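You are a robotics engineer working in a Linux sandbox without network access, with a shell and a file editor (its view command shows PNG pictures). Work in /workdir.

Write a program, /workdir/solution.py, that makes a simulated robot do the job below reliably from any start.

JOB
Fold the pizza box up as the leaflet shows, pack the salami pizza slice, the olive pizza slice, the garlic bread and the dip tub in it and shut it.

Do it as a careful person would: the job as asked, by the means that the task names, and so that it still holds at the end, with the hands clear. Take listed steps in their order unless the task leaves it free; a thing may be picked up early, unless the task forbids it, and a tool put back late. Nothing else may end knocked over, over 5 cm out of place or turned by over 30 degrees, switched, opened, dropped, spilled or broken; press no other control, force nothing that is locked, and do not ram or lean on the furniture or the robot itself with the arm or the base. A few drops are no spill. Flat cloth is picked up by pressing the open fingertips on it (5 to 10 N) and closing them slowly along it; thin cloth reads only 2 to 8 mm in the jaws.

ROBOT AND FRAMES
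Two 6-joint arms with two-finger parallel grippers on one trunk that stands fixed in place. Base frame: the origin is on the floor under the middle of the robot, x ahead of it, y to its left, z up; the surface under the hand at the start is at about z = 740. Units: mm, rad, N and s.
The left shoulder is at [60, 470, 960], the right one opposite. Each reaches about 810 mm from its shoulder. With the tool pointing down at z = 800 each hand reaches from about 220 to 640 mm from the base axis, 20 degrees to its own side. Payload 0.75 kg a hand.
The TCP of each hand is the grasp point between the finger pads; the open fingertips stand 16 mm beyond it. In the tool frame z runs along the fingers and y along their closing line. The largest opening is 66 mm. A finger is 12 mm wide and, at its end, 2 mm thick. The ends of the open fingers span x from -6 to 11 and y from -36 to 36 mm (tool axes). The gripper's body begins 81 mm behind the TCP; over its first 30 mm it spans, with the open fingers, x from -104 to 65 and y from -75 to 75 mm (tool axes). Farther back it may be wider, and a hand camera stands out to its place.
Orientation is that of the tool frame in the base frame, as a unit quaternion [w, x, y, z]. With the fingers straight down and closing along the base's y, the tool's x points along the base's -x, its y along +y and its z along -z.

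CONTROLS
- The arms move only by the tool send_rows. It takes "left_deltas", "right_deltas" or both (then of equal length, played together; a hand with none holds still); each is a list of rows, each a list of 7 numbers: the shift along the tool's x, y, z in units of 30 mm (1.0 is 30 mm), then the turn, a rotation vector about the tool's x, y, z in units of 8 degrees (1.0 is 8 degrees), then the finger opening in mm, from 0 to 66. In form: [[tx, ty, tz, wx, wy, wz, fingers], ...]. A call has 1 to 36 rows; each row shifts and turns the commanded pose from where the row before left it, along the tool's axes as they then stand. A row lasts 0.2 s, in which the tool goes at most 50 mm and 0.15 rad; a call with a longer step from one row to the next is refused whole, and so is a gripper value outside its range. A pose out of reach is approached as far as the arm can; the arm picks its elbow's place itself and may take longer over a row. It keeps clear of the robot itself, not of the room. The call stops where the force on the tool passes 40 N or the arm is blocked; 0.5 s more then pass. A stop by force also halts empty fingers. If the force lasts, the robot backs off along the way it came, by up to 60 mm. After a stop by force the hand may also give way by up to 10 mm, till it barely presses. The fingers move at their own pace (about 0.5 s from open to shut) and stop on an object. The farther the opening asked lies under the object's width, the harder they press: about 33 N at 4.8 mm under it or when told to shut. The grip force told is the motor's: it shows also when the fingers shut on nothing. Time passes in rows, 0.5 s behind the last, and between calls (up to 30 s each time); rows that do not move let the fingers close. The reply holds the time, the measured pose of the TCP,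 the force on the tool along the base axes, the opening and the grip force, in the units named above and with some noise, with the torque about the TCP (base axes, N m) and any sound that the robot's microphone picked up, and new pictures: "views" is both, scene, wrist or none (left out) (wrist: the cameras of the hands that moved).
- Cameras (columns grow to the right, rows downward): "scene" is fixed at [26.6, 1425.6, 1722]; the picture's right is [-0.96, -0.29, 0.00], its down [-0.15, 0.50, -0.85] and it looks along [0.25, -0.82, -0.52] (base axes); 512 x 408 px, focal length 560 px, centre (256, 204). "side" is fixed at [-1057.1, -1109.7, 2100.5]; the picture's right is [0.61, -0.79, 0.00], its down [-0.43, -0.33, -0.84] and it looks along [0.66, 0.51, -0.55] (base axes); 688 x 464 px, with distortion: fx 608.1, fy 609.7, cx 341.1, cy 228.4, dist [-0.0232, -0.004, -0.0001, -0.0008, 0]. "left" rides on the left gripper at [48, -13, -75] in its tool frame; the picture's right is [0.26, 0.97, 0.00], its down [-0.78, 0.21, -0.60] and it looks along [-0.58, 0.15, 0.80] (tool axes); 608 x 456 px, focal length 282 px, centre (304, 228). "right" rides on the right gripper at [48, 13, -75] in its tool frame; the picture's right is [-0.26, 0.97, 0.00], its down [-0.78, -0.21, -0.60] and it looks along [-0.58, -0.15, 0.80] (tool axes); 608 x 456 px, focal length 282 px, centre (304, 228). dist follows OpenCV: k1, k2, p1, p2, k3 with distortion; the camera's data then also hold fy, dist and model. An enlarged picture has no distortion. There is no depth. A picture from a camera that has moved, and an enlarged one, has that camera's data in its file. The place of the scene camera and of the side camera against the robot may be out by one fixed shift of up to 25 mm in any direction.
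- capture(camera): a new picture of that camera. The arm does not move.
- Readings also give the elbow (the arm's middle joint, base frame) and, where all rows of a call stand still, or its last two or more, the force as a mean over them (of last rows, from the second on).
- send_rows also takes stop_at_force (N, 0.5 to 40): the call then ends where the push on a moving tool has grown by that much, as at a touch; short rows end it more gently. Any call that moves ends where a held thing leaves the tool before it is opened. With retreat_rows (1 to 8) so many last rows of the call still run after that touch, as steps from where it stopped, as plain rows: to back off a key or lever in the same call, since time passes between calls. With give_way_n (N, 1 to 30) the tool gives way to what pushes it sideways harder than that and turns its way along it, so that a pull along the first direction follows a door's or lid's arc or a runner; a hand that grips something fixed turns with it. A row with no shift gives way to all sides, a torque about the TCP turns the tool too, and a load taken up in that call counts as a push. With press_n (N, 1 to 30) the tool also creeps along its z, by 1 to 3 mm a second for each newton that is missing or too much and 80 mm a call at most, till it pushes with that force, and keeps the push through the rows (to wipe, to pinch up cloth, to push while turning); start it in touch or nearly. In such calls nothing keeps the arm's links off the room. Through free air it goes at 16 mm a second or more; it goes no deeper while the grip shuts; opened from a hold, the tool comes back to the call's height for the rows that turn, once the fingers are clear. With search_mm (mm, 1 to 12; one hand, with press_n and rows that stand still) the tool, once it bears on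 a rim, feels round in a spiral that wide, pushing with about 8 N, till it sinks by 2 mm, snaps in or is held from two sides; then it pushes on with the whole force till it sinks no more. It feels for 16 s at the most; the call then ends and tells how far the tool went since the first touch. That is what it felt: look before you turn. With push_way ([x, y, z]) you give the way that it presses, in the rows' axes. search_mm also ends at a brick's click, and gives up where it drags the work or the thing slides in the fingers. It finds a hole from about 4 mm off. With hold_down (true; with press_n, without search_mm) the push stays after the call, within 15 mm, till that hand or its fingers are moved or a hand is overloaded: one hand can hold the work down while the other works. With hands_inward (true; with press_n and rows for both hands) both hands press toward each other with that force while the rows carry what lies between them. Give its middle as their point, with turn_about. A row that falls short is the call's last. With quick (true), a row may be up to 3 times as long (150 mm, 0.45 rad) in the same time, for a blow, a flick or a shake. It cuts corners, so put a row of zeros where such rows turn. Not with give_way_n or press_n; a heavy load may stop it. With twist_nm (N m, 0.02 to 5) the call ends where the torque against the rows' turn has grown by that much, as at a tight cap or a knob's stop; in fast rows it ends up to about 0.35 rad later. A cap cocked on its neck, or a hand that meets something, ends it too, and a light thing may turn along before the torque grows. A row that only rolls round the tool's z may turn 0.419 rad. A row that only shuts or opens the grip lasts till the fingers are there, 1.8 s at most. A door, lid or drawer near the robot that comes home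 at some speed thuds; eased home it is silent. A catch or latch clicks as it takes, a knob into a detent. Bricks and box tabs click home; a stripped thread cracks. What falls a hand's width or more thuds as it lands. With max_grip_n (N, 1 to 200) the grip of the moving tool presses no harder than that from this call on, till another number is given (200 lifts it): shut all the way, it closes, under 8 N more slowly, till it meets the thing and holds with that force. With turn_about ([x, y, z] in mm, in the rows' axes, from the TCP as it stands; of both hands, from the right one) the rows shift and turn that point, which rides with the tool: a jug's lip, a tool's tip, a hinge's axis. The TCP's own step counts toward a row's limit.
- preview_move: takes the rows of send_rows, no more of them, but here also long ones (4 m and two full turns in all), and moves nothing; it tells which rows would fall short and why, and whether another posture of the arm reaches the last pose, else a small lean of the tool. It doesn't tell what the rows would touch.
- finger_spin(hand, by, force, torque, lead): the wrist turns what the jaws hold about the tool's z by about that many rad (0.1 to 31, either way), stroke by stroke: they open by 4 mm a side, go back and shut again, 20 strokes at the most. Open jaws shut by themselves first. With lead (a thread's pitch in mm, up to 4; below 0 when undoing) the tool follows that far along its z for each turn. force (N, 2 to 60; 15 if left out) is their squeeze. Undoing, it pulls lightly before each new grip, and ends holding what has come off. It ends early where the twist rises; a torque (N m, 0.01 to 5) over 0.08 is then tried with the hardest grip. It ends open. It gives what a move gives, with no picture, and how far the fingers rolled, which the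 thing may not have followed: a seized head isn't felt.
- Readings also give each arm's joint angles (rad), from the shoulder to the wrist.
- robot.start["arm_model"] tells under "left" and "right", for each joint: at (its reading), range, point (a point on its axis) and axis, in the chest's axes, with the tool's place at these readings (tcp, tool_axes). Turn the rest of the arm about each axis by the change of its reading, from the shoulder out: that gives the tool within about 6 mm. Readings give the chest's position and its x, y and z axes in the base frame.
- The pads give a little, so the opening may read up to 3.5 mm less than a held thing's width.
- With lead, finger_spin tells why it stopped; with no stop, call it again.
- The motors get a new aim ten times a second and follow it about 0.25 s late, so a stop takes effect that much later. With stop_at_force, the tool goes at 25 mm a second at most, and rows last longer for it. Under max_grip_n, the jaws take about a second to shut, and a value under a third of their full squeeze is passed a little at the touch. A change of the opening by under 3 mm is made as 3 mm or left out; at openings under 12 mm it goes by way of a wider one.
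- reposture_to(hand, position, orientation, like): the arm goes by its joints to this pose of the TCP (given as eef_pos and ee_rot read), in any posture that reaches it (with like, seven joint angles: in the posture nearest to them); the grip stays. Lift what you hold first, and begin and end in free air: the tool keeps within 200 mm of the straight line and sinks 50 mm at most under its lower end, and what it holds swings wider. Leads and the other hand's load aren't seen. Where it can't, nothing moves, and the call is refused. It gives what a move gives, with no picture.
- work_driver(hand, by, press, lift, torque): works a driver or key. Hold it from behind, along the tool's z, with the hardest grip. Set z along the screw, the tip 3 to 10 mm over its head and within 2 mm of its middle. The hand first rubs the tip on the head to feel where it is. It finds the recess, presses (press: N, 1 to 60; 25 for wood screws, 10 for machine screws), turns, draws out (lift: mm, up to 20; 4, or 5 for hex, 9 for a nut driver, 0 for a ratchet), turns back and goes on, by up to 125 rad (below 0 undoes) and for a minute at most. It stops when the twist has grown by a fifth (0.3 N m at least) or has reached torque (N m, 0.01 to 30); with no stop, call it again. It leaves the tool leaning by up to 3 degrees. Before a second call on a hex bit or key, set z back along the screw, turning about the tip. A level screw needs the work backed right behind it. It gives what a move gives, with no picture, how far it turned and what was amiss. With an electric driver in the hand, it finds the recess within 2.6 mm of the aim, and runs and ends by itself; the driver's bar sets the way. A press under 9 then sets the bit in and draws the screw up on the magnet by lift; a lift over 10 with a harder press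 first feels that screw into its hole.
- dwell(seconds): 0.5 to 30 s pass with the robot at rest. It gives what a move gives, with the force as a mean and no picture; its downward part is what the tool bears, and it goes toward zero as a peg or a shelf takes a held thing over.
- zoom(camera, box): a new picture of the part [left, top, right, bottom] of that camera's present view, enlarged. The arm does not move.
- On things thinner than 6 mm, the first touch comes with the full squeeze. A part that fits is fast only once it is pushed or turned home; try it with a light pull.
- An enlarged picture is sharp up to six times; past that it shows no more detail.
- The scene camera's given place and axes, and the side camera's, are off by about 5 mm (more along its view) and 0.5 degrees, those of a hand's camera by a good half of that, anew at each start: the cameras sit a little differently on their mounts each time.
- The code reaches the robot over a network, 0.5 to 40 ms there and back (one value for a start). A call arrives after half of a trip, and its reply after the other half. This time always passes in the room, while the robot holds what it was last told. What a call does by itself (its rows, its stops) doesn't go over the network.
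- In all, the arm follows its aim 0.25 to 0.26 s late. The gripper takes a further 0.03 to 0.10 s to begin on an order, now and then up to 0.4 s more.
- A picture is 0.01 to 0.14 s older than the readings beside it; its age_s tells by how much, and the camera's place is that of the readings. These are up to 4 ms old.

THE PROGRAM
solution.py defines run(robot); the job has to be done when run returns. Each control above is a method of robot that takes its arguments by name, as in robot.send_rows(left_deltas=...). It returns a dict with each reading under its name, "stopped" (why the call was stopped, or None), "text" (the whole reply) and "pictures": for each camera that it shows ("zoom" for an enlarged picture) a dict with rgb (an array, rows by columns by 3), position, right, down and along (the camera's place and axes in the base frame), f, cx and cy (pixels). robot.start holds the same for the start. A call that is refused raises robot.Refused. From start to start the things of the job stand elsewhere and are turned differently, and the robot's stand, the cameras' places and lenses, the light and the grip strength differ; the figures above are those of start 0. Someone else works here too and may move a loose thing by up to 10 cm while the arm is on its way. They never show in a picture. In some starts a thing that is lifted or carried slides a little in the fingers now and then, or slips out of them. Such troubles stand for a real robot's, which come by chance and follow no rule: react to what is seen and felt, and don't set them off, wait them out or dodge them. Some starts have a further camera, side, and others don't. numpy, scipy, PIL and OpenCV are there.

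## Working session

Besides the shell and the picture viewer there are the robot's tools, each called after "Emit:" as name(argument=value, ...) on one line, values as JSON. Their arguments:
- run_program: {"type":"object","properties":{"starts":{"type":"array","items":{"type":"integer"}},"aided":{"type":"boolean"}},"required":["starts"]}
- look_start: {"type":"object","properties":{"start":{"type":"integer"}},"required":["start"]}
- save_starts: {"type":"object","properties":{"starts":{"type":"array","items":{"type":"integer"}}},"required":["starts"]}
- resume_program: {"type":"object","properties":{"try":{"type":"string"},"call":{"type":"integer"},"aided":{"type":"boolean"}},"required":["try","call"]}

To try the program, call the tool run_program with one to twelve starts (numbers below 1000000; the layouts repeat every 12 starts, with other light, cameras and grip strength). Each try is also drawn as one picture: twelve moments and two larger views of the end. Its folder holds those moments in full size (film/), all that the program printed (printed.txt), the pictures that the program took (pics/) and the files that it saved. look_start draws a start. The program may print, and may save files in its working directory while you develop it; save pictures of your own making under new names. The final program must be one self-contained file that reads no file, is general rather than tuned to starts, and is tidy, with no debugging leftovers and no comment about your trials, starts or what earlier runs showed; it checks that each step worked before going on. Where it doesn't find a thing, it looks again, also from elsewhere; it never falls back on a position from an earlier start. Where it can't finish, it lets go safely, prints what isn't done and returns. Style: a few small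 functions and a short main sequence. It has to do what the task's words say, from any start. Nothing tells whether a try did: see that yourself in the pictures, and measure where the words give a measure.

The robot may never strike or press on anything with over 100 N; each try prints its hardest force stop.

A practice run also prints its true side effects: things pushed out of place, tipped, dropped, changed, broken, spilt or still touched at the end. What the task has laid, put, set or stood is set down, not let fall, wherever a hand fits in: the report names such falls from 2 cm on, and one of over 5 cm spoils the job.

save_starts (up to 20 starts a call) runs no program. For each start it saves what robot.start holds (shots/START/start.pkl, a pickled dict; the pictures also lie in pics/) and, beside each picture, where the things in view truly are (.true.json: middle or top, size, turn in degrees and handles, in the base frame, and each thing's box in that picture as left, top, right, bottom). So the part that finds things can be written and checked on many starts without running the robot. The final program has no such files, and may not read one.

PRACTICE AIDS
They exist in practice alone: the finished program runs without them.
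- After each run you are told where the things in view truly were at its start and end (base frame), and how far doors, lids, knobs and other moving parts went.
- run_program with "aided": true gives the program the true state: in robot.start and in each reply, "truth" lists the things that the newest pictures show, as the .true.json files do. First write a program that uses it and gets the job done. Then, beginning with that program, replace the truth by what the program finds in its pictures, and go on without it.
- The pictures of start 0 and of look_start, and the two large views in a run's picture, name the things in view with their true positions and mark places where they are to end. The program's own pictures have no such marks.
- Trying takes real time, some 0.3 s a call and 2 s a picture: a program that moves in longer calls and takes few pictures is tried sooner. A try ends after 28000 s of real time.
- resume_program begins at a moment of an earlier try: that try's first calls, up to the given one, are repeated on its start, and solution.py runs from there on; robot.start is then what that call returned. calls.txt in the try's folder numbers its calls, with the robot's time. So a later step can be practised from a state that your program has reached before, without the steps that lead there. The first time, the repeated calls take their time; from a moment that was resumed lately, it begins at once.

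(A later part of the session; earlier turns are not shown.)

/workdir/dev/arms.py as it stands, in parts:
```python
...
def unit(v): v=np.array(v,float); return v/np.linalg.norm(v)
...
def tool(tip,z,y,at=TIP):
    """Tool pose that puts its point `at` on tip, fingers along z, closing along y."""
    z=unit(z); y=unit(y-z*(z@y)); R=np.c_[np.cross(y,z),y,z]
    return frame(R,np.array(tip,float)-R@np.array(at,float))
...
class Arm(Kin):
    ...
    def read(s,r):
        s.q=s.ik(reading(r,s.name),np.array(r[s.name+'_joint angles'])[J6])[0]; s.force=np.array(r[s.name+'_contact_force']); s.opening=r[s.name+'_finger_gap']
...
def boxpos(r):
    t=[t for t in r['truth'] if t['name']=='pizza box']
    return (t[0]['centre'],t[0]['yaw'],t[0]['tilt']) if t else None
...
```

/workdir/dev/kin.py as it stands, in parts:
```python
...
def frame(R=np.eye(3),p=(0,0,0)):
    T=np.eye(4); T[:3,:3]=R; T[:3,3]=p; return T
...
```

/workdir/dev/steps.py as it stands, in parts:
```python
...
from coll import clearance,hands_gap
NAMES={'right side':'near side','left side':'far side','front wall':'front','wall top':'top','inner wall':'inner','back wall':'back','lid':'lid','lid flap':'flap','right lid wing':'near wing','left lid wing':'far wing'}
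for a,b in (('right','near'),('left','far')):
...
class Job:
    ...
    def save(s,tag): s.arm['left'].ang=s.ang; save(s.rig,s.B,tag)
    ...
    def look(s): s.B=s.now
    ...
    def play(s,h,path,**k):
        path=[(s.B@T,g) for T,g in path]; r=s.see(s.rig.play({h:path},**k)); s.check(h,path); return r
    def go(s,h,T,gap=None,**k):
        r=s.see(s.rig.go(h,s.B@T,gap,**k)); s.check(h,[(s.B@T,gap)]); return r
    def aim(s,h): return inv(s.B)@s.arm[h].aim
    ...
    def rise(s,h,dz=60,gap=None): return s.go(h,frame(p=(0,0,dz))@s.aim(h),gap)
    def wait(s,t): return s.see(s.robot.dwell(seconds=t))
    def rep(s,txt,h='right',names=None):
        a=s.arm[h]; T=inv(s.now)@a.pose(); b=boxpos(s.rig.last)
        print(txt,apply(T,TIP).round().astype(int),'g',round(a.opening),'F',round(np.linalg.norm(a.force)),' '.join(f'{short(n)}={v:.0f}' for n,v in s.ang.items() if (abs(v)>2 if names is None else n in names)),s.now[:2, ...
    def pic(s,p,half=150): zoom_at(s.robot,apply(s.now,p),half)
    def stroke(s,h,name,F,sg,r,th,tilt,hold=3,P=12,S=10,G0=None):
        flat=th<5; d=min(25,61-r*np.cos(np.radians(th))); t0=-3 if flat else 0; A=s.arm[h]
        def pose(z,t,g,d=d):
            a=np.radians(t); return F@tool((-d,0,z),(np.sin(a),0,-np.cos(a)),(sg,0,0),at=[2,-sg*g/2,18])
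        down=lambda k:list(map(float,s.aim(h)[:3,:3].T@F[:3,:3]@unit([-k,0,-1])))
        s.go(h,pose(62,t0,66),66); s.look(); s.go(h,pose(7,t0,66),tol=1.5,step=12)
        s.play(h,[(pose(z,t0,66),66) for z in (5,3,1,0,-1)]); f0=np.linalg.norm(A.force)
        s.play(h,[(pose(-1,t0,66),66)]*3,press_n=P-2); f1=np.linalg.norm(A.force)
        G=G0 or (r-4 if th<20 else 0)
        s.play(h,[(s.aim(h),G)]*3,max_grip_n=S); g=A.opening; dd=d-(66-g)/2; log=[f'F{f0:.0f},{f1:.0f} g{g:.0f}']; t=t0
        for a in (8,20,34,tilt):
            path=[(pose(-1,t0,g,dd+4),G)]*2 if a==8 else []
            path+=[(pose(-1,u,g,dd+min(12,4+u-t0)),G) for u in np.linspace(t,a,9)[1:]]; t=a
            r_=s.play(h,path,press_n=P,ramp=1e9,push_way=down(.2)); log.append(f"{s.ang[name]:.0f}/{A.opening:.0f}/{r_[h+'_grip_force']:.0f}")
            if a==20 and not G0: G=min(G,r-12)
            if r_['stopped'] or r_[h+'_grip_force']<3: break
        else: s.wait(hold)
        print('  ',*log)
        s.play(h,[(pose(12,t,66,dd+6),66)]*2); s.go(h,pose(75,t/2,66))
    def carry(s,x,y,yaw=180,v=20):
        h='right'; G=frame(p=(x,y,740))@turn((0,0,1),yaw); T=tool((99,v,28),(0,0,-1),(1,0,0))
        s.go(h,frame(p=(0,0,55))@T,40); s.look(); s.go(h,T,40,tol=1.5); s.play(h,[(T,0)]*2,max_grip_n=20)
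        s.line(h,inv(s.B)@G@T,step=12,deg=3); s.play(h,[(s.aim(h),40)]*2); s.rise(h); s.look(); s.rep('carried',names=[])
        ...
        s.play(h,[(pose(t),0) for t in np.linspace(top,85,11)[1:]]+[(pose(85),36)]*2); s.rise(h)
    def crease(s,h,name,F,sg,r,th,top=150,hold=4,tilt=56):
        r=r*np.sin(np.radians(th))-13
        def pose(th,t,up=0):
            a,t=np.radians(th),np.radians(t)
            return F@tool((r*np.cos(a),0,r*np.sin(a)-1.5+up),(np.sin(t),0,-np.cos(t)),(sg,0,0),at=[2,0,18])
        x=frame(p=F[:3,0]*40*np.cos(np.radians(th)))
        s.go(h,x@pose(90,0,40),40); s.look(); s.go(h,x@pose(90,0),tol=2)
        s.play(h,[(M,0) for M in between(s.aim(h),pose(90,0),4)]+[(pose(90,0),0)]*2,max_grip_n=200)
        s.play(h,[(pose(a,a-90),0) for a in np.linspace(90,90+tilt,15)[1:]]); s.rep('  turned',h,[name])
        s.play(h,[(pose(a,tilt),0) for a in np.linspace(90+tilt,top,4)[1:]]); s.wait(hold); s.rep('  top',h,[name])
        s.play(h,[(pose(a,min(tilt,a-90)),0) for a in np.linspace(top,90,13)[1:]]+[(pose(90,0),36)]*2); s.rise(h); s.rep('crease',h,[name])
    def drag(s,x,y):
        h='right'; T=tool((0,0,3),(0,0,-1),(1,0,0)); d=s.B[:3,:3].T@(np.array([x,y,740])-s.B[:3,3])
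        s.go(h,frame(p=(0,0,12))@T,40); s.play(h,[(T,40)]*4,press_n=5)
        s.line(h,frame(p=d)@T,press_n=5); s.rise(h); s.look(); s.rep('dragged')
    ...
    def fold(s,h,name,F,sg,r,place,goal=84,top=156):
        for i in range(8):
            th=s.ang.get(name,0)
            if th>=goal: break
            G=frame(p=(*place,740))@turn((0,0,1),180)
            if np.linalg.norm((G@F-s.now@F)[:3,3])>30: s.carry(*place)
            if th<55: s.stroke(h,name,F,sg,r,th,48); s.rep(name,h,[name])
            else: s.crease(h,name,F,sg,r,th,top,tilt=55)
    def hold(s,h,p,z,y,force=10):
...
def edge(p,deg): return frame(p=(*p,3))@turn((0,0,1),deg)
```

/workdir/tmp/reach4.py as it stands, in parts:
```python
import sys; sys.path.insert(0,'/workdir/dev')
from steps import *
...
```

View /workdir/runs/056_start11/film.png

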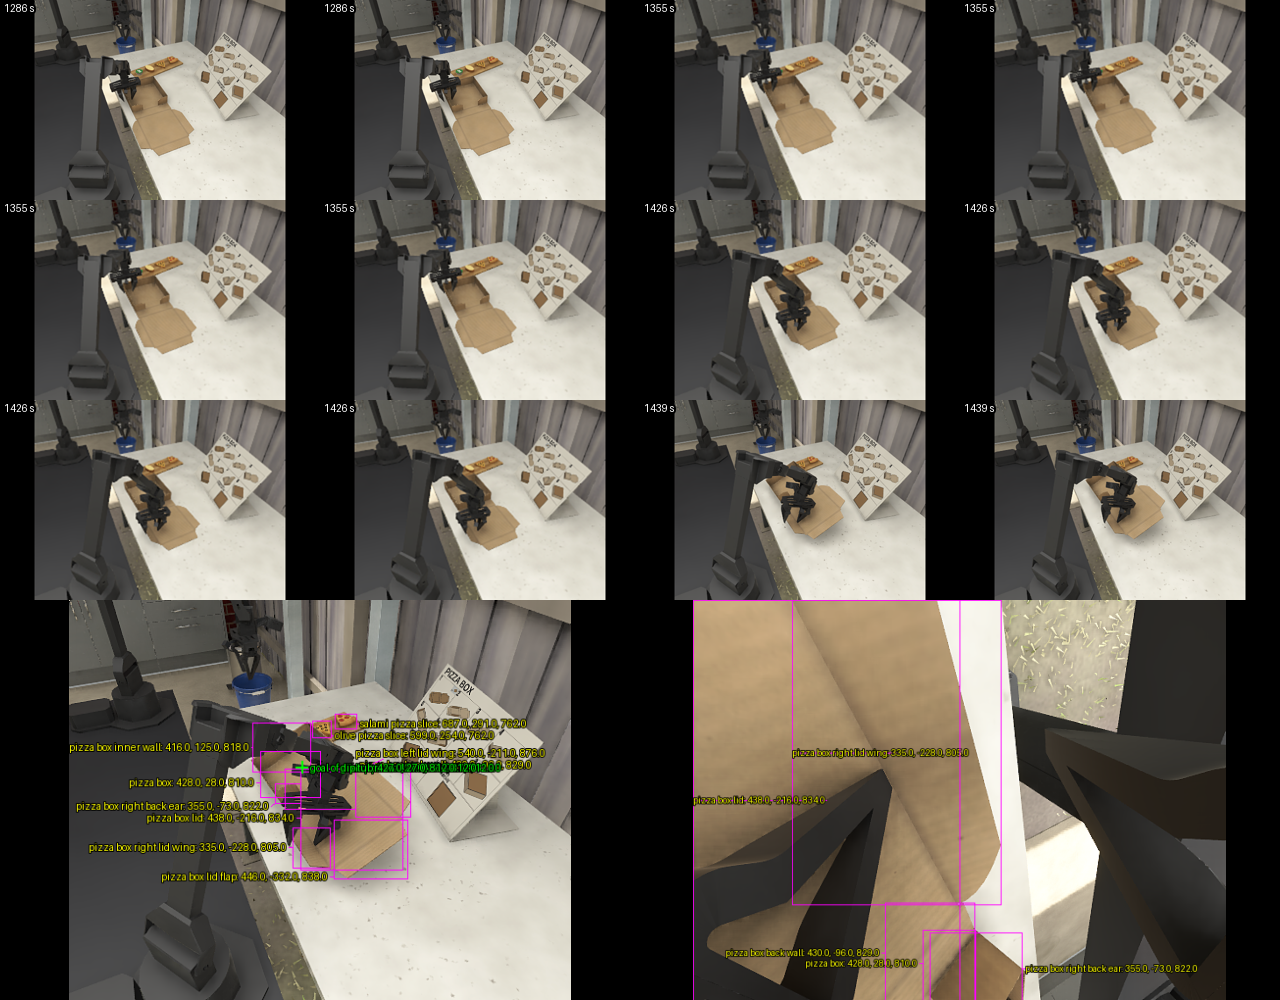

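```bash
cd /workdir
python3 - <<'E'
s=open('dev/steps.py').read()
a=s.index("    def stroke("); b=s.index("    def carry(")
s=s[:a]+"""    def stroke(s,h,name,F,sg,r,th,tilt,hold=3,P=12,S=10,keep=6,clear=5):
        flat=th<5; d=min(25,66-clear-r*np.cos(np.radians(th))); t0=-3 if flat else 0; A=s.arm[h]
        def pose(z,t,g,d=d):
            a=np.radians(t); return F@tool((-d,0,z),(np.sin(a),0,-np.cos(a)),(sg,0,0),at=[2,-sg*g/2,18])
        def G(t):
            a=np.radians(max(t,0)); return r*np.sqrt(1-min(.9,np.sin(np.radians(th))+keep*np.sin(a)/r)**2)+keep*np.cos(a)
        down=lambda k:list(map(float,s.aim(h)[:3,:3].T@F[:3,:3]@unit([-k,0,-1])))
        s.go(h,pose(62,t0,66),66); s.look(); s.go(h,pose(7,t0,66),tol=1.5,step=12)
        s.play(h,[(pose(z,t0,66),66) for z in (5,3,1,0,-1)])
        s.play(h,[(pose(-1,t0,66),66)]*3,press_n=P-2)
        s.play(h,[(s.aim(h),G(0))]*3,max_grip_n=S); g=A.opening; dd=d-(66-g)/2; log=[f'g{g:.0f}/{G(0):.0f}']; t=t0
        for a in (8,20,34,tilt):
            path=[(pose(-1,t0,g,dd+4),G(a))]*2 if a==8 else []
            path+=[(pose(-1,u,g,dd+min(12,4+u-t0)),G(a)) for u in np.linspace(t,a,9)[1:]]; t=a
            r_=s.play(h,path,press_n=P,ramp=1e9,push_way=down(.2)); log.append(f"{s.ang[name]:.0f}/{A.opening:.0f}/{r_[h+'_grip_force']:.0f}")
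            if r_['stopped'] or r_[h+'_grip_force']<2: break
        else: s.wait(hold)
        print('  ',*log)
        s.play(h,[(pose(12,t,66,dd+6),66)]*2); s.go(h,pose(75,t/2,66)); s.flat()
    def flat(s):
        b=boxpos(s.rig.last)
        if b and b[2]>3: raise RuntimeError('box lifted')
"""+s[b:]
a=s.index("    def crease("); b=s.index("    def drag(")
s=s[:a]+"""    def crease(s,h,name,F,sg,r,th,top=156,hold=4):
        a=np.radians(th); z=max(7,r*np.sin(a)-15); x=(r*np.cos(a)+z/np.tan(a))/2; R=r-(r*np.sin(a)-z); tilt=np.degrees(np.arctan((99+R)/75))-4
        F=F@frame(p=(x,0,-1.5))
        def pose(th,t,R=R):
            a,t=np.radians(th),np.radians(t)
            return F@tool((R*np.cos(a),0,R*np.sin(a)),(np.sin(t),0,-np.cos(t)),(sg,0,0),at=[2,0,18])
        s.go(h,pose(90,0,70),56); s.look(); s.go(h,pose(90,0,z),tol=2)
        s.play(h,[(pose(90,0,z),0)]*2+[(pose(90,0,u),0) for u in np.linspace(z,R,6)[1:]],max_grip_n=15); s.rep('  pinch',h,[name])
        s.play(h,[(pose(90,0),0)]+[(pose(a,a-90),0) for a in np.linspace(90,90+tilt,15)[1:]],max_grip_n=200)
        s.play(h,[(pose(a,tilt),0) for a in np.linspace(90+tilt,top,4)[1:]]); s.wait(hold); s.rep('  top',h,[name])
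        s.play(h,[(pose(a,min(tilt,a-90)),0) for a in np.linspace(top,90,13)[1:]]+[(pose(90,0),36)]*2); s.rise(h); s.rep('crease',h,[name]); s.flat()
"""+s[b:]
s=s.replace("if th<55: s.stroke","if th<24: s.stroke").replace("top,tilt=55)","top)")
open('dev/steps.py','w').write(s)
E
cat > solution.py <<'E'
import sys,time; sys.path.insert(0,'/workdir/dev')
from steps import *
def run(robot):
    s=J=Job(robot,'054_start11/a.pkl'); J.look()
    s.fold('right','near wing',edge((91.7,260),0),1,40.7,(395,20)); s.save('b')
    s.fold('right','far wing',edge((-91.7,250),180),-1,40.7,(395,20)); s.save('c')
    s.fold('right','flap',edge((0,343),90),-1,40.5,(395,20),top=162); s.save('d')
E
```

```text
(no output)
```

Emit:
resume_program(try="054_start11", call=464, aided=true)

```text
start 11: the program crashed; ended at 1392 s after 55 calls; force stops 0; side effects: pizza box lid is still touched; pizza box right dust is still touched; picture: runs/057_start11/film.png
truly, at the start (base frame, mm): pizza box middle [463.0, -104.0, 741.0], turned 176.0 degrees; salami pizza slice middle [687.0, 292.0, 762.0], turned -165.0 degrees; pizza box inside top [463.0, -106.0, 743.0], turned 176.0 degrees; olive pizza slice middle [599.0, 254.0, 762.0], turned 10.0 degrees; garlic bread middle [508.0, 243.0, 761.0], turned 108.0 degrees; dip tub middle [431.0, 227.0, 763.0], turned 102.0 degrees; pizza board middle [569.0, 257.0, 746.0], turned 102.0 degrees; pizza box right side middle [342.0, -97.0, 741.0], turned to 0.0 degrees (shut 90.0, open 0.0); pizza box right front ear middle [350.0, 30.0, 741.0], turned to -0.0 degrees (shut 90.0, open 0.0); pizza box right back ear middle [335.0, -222.0, 741.0], turned to 0.0 degrees (shut 90.0, open 0.0); pizza box front wall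 middle [470.0, 21.0, 741.0], turned to -0.0 degrees (shut 90.0, open 0.0); pizza box wall top middle [472.0, 49.0, 741.0], turned to 0.0 degrees (shut 90.0, open 0.0); pizza box inner wall middle [474.0, 75.0, 741.0], turned to 0.0 degrees (shut 90.0, open 0.0); pizza box back wall middle [455.0, -230.0, 741.0], turned to -0.0 degrees (shut 90.0, open 0.0); pizza box right lid wing middle [336.0, -346.0, 741.0], turned to 0.0 degrees (shut 90.0, open 0.0); pizza box left side middle [583.0, -112.0, 741.0], turned to 0.0 degrees (shut 90.0, open 0.0)
truly, at the end (base frame, mm): pizza box middle [433.0, 25.0, 825.0], turned -178.0 degrees; salami pizza slice middle [687.0, 291.0, 762.0], turned -165.0 degrees; pizza box inside top [432.0, 24.0, 826.0], turned -178.0 degrees; olive pizza slice middle [599.0, 254.0, 762.0], turned 10.0 degrees; garlic bread middle [508.0, 243.0, 761.0], turned 108.0 degrees; dip tub middle [432.0, 226.0, 763.0], turned 102.0 degrees; pizza box right lid wing middle [328.0, -226.0, 813.0], turned to 26.4 degrees (shut 90.0, open 0.0); pizza box lid middle [432.0, -220.0, 846.0], turned to -5.4 degrees (shut 90.0, open 0.0); pizza box lid flap middle [436.0, -336.0, 847.0], turned to 0.4 degrees (shut 90.0, open 0.0); pizza box right back ear middle [356.0, -72.0, 836.0], turned to 85.6 degrees (shut 90.0, open 0.0); pizza box back wall middle [430.0, -99.0, 842.0], turned to -3.2 degrees (shut 90.0, open 0.0); pizza box left lid wing middle [535.0, -219.0, 888.0], turned to 1.0 degrees (shut 90.0, open 0.0); pizza box wall top middle [417.0, 130.0, 854.0], turned to 79.7 degrees (shut 90.0, open 0.0); pizza box front wall middle [426.0, 129.0, 831.0], turned to 89.5 degrees (shut 90.0, open 0.0); pizza box inner wall middle [425.0, 123.0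, 834.0], turned to 99.3 degrees (shut 90.0, open 0.0); pizza box left back ear middle [485.0, -68.0, 889.0], turned to 85.1 degrees (shut 90.0, open 0.0)
truly, parts that move: pizza box right side turns from 90 (shut) to 0 (open) degrees: 0 at the start, 0 to 88.8 on the way, 88.8 at the end; pizza box right front ear turns from 90 (shut) to 0 (open) degrees: -0 at the start, -0 to 89.6 on the way, 89.6 at the end; pizza box right back ear turns from 90 (shut) to 0 (open) degrees: 0 at the start, 0 to 85.6 on the way, 85.6 at the end; pizza box front wall turns from 90 (shut) to 0 (open) degrees: -0 at the start, -0 to 89.5 on the way, 89.5 at the end; pizza box wall top turns from 90 (shut) to 0 (open) degrees: 0 at the start, 0 to 79.7 on the way, 79.7 at the end; pizza box inner wall turns from 90 (shut) to 0 (open) degrees: 0 at the start, 0 to 99.3 on the way, 99.3 at the end; pizza box back wall turns from 90 (shut) to 0 (open) degrees: -0 at the start, -3.2 to 0.2 on the way, -3.2 at the end; pizza box right lid wing turns from 90 (shut) to 0 (open) degrees: 0 at the start, 0 to 52.8 on the way, 26.4 at the end
   g64/47 15/61/9 1/47/0
near wing [110 262  77] g 66 F 14 nw=1 [392  21] 180 
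   g54/47 3/46/0
near wing [128 262  75] g 66 F 12 nw=3 [408  26] 182 
   g55/47 3/46/0
near wing [127 261  76] g 66 F 13 nw=3 [424  29] 183 
carried [99 22 82] g 40 F 7  [395  19] 180 
   g59/47 3/45/0
near wing [129 261  75] g 66 F 15 nw=3 [413  24] 181 
   >> ['stopped in row 8 (right hand): the held thing left the tool; the commanded pose is now the measured one']
   g54/47 18/52/9 34/51/8 53/48/2 27/42/0
Traceback (most recent call last):
  File "solution.py", line 5, in run
    s.fold('right','near wing',edge((91.7,260),0),1,40.7,(395,20)); s.save('b')
    ~~~~~~^^^^^^^^^^^^^^^^^^^^^^^^^^^^^^^^^^^^^^^^^^^^^^^^^^^^^^^^
  File "/workdir/dev/steps.py", line 101, in fold
    if th<24: s.stroke(h,name,F,sg,r,th,48); s.rep(name,h,[name])
              ~~~~~~~~^^^^^^^^^^^^^^^^^^^^^
  File "/workdir/dev/steps.py", line 55, in stroke
    s.play(h,[(pose(12,t,66,dd+6),66)]*2); s.go(h,pose(75,t/2,66)); s.flat()
                                                                    ~~~~~~^^
  File "/workdir/dev/steps.py", line 58, in flat
    if b and b[2]>3: raise RuntimeError('box lifted')
                     ^^^^^^^^^^^^^^^^^^^^^^^^^^^^^^^^
RuntimeError: box lifted
```

```bash
cd /workdir; ls; ls dev tmp; cat solution.py
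```

```text
dev
pics
runs
shots
solution.py
start0
tmp
dev:
__pycache__
an1.py
an2.py
an3.py
an4.py
arms.py
base0.py
coll.py
exp.py
kin.py
model.py
mont.py
proxy.py
steps.py
top.py

tmp:
a.png
b.png
k.py
kp.py
poses.pkl
push.py
reach.py
reach2.py
reach3.py
reach4.py
import sys,time; sys.path.insert(0,'/workdir/dev')
from steps import *
def run(robot):
    s=J=Job(robot,'054_start11/a.pkl'); J.look()
    s.fold('right','near wing',edge((91.7,260),0),1,40.7,(395,20)); s.save('b')
    s.fold('right','far wing',edge((-91.7,250),180),-1,40.7,(395,20)); s.save('c')
    s.fold('right','flap',edge((0,343),90),-1,40.5,(395,20),top=162); s.save('d')
```

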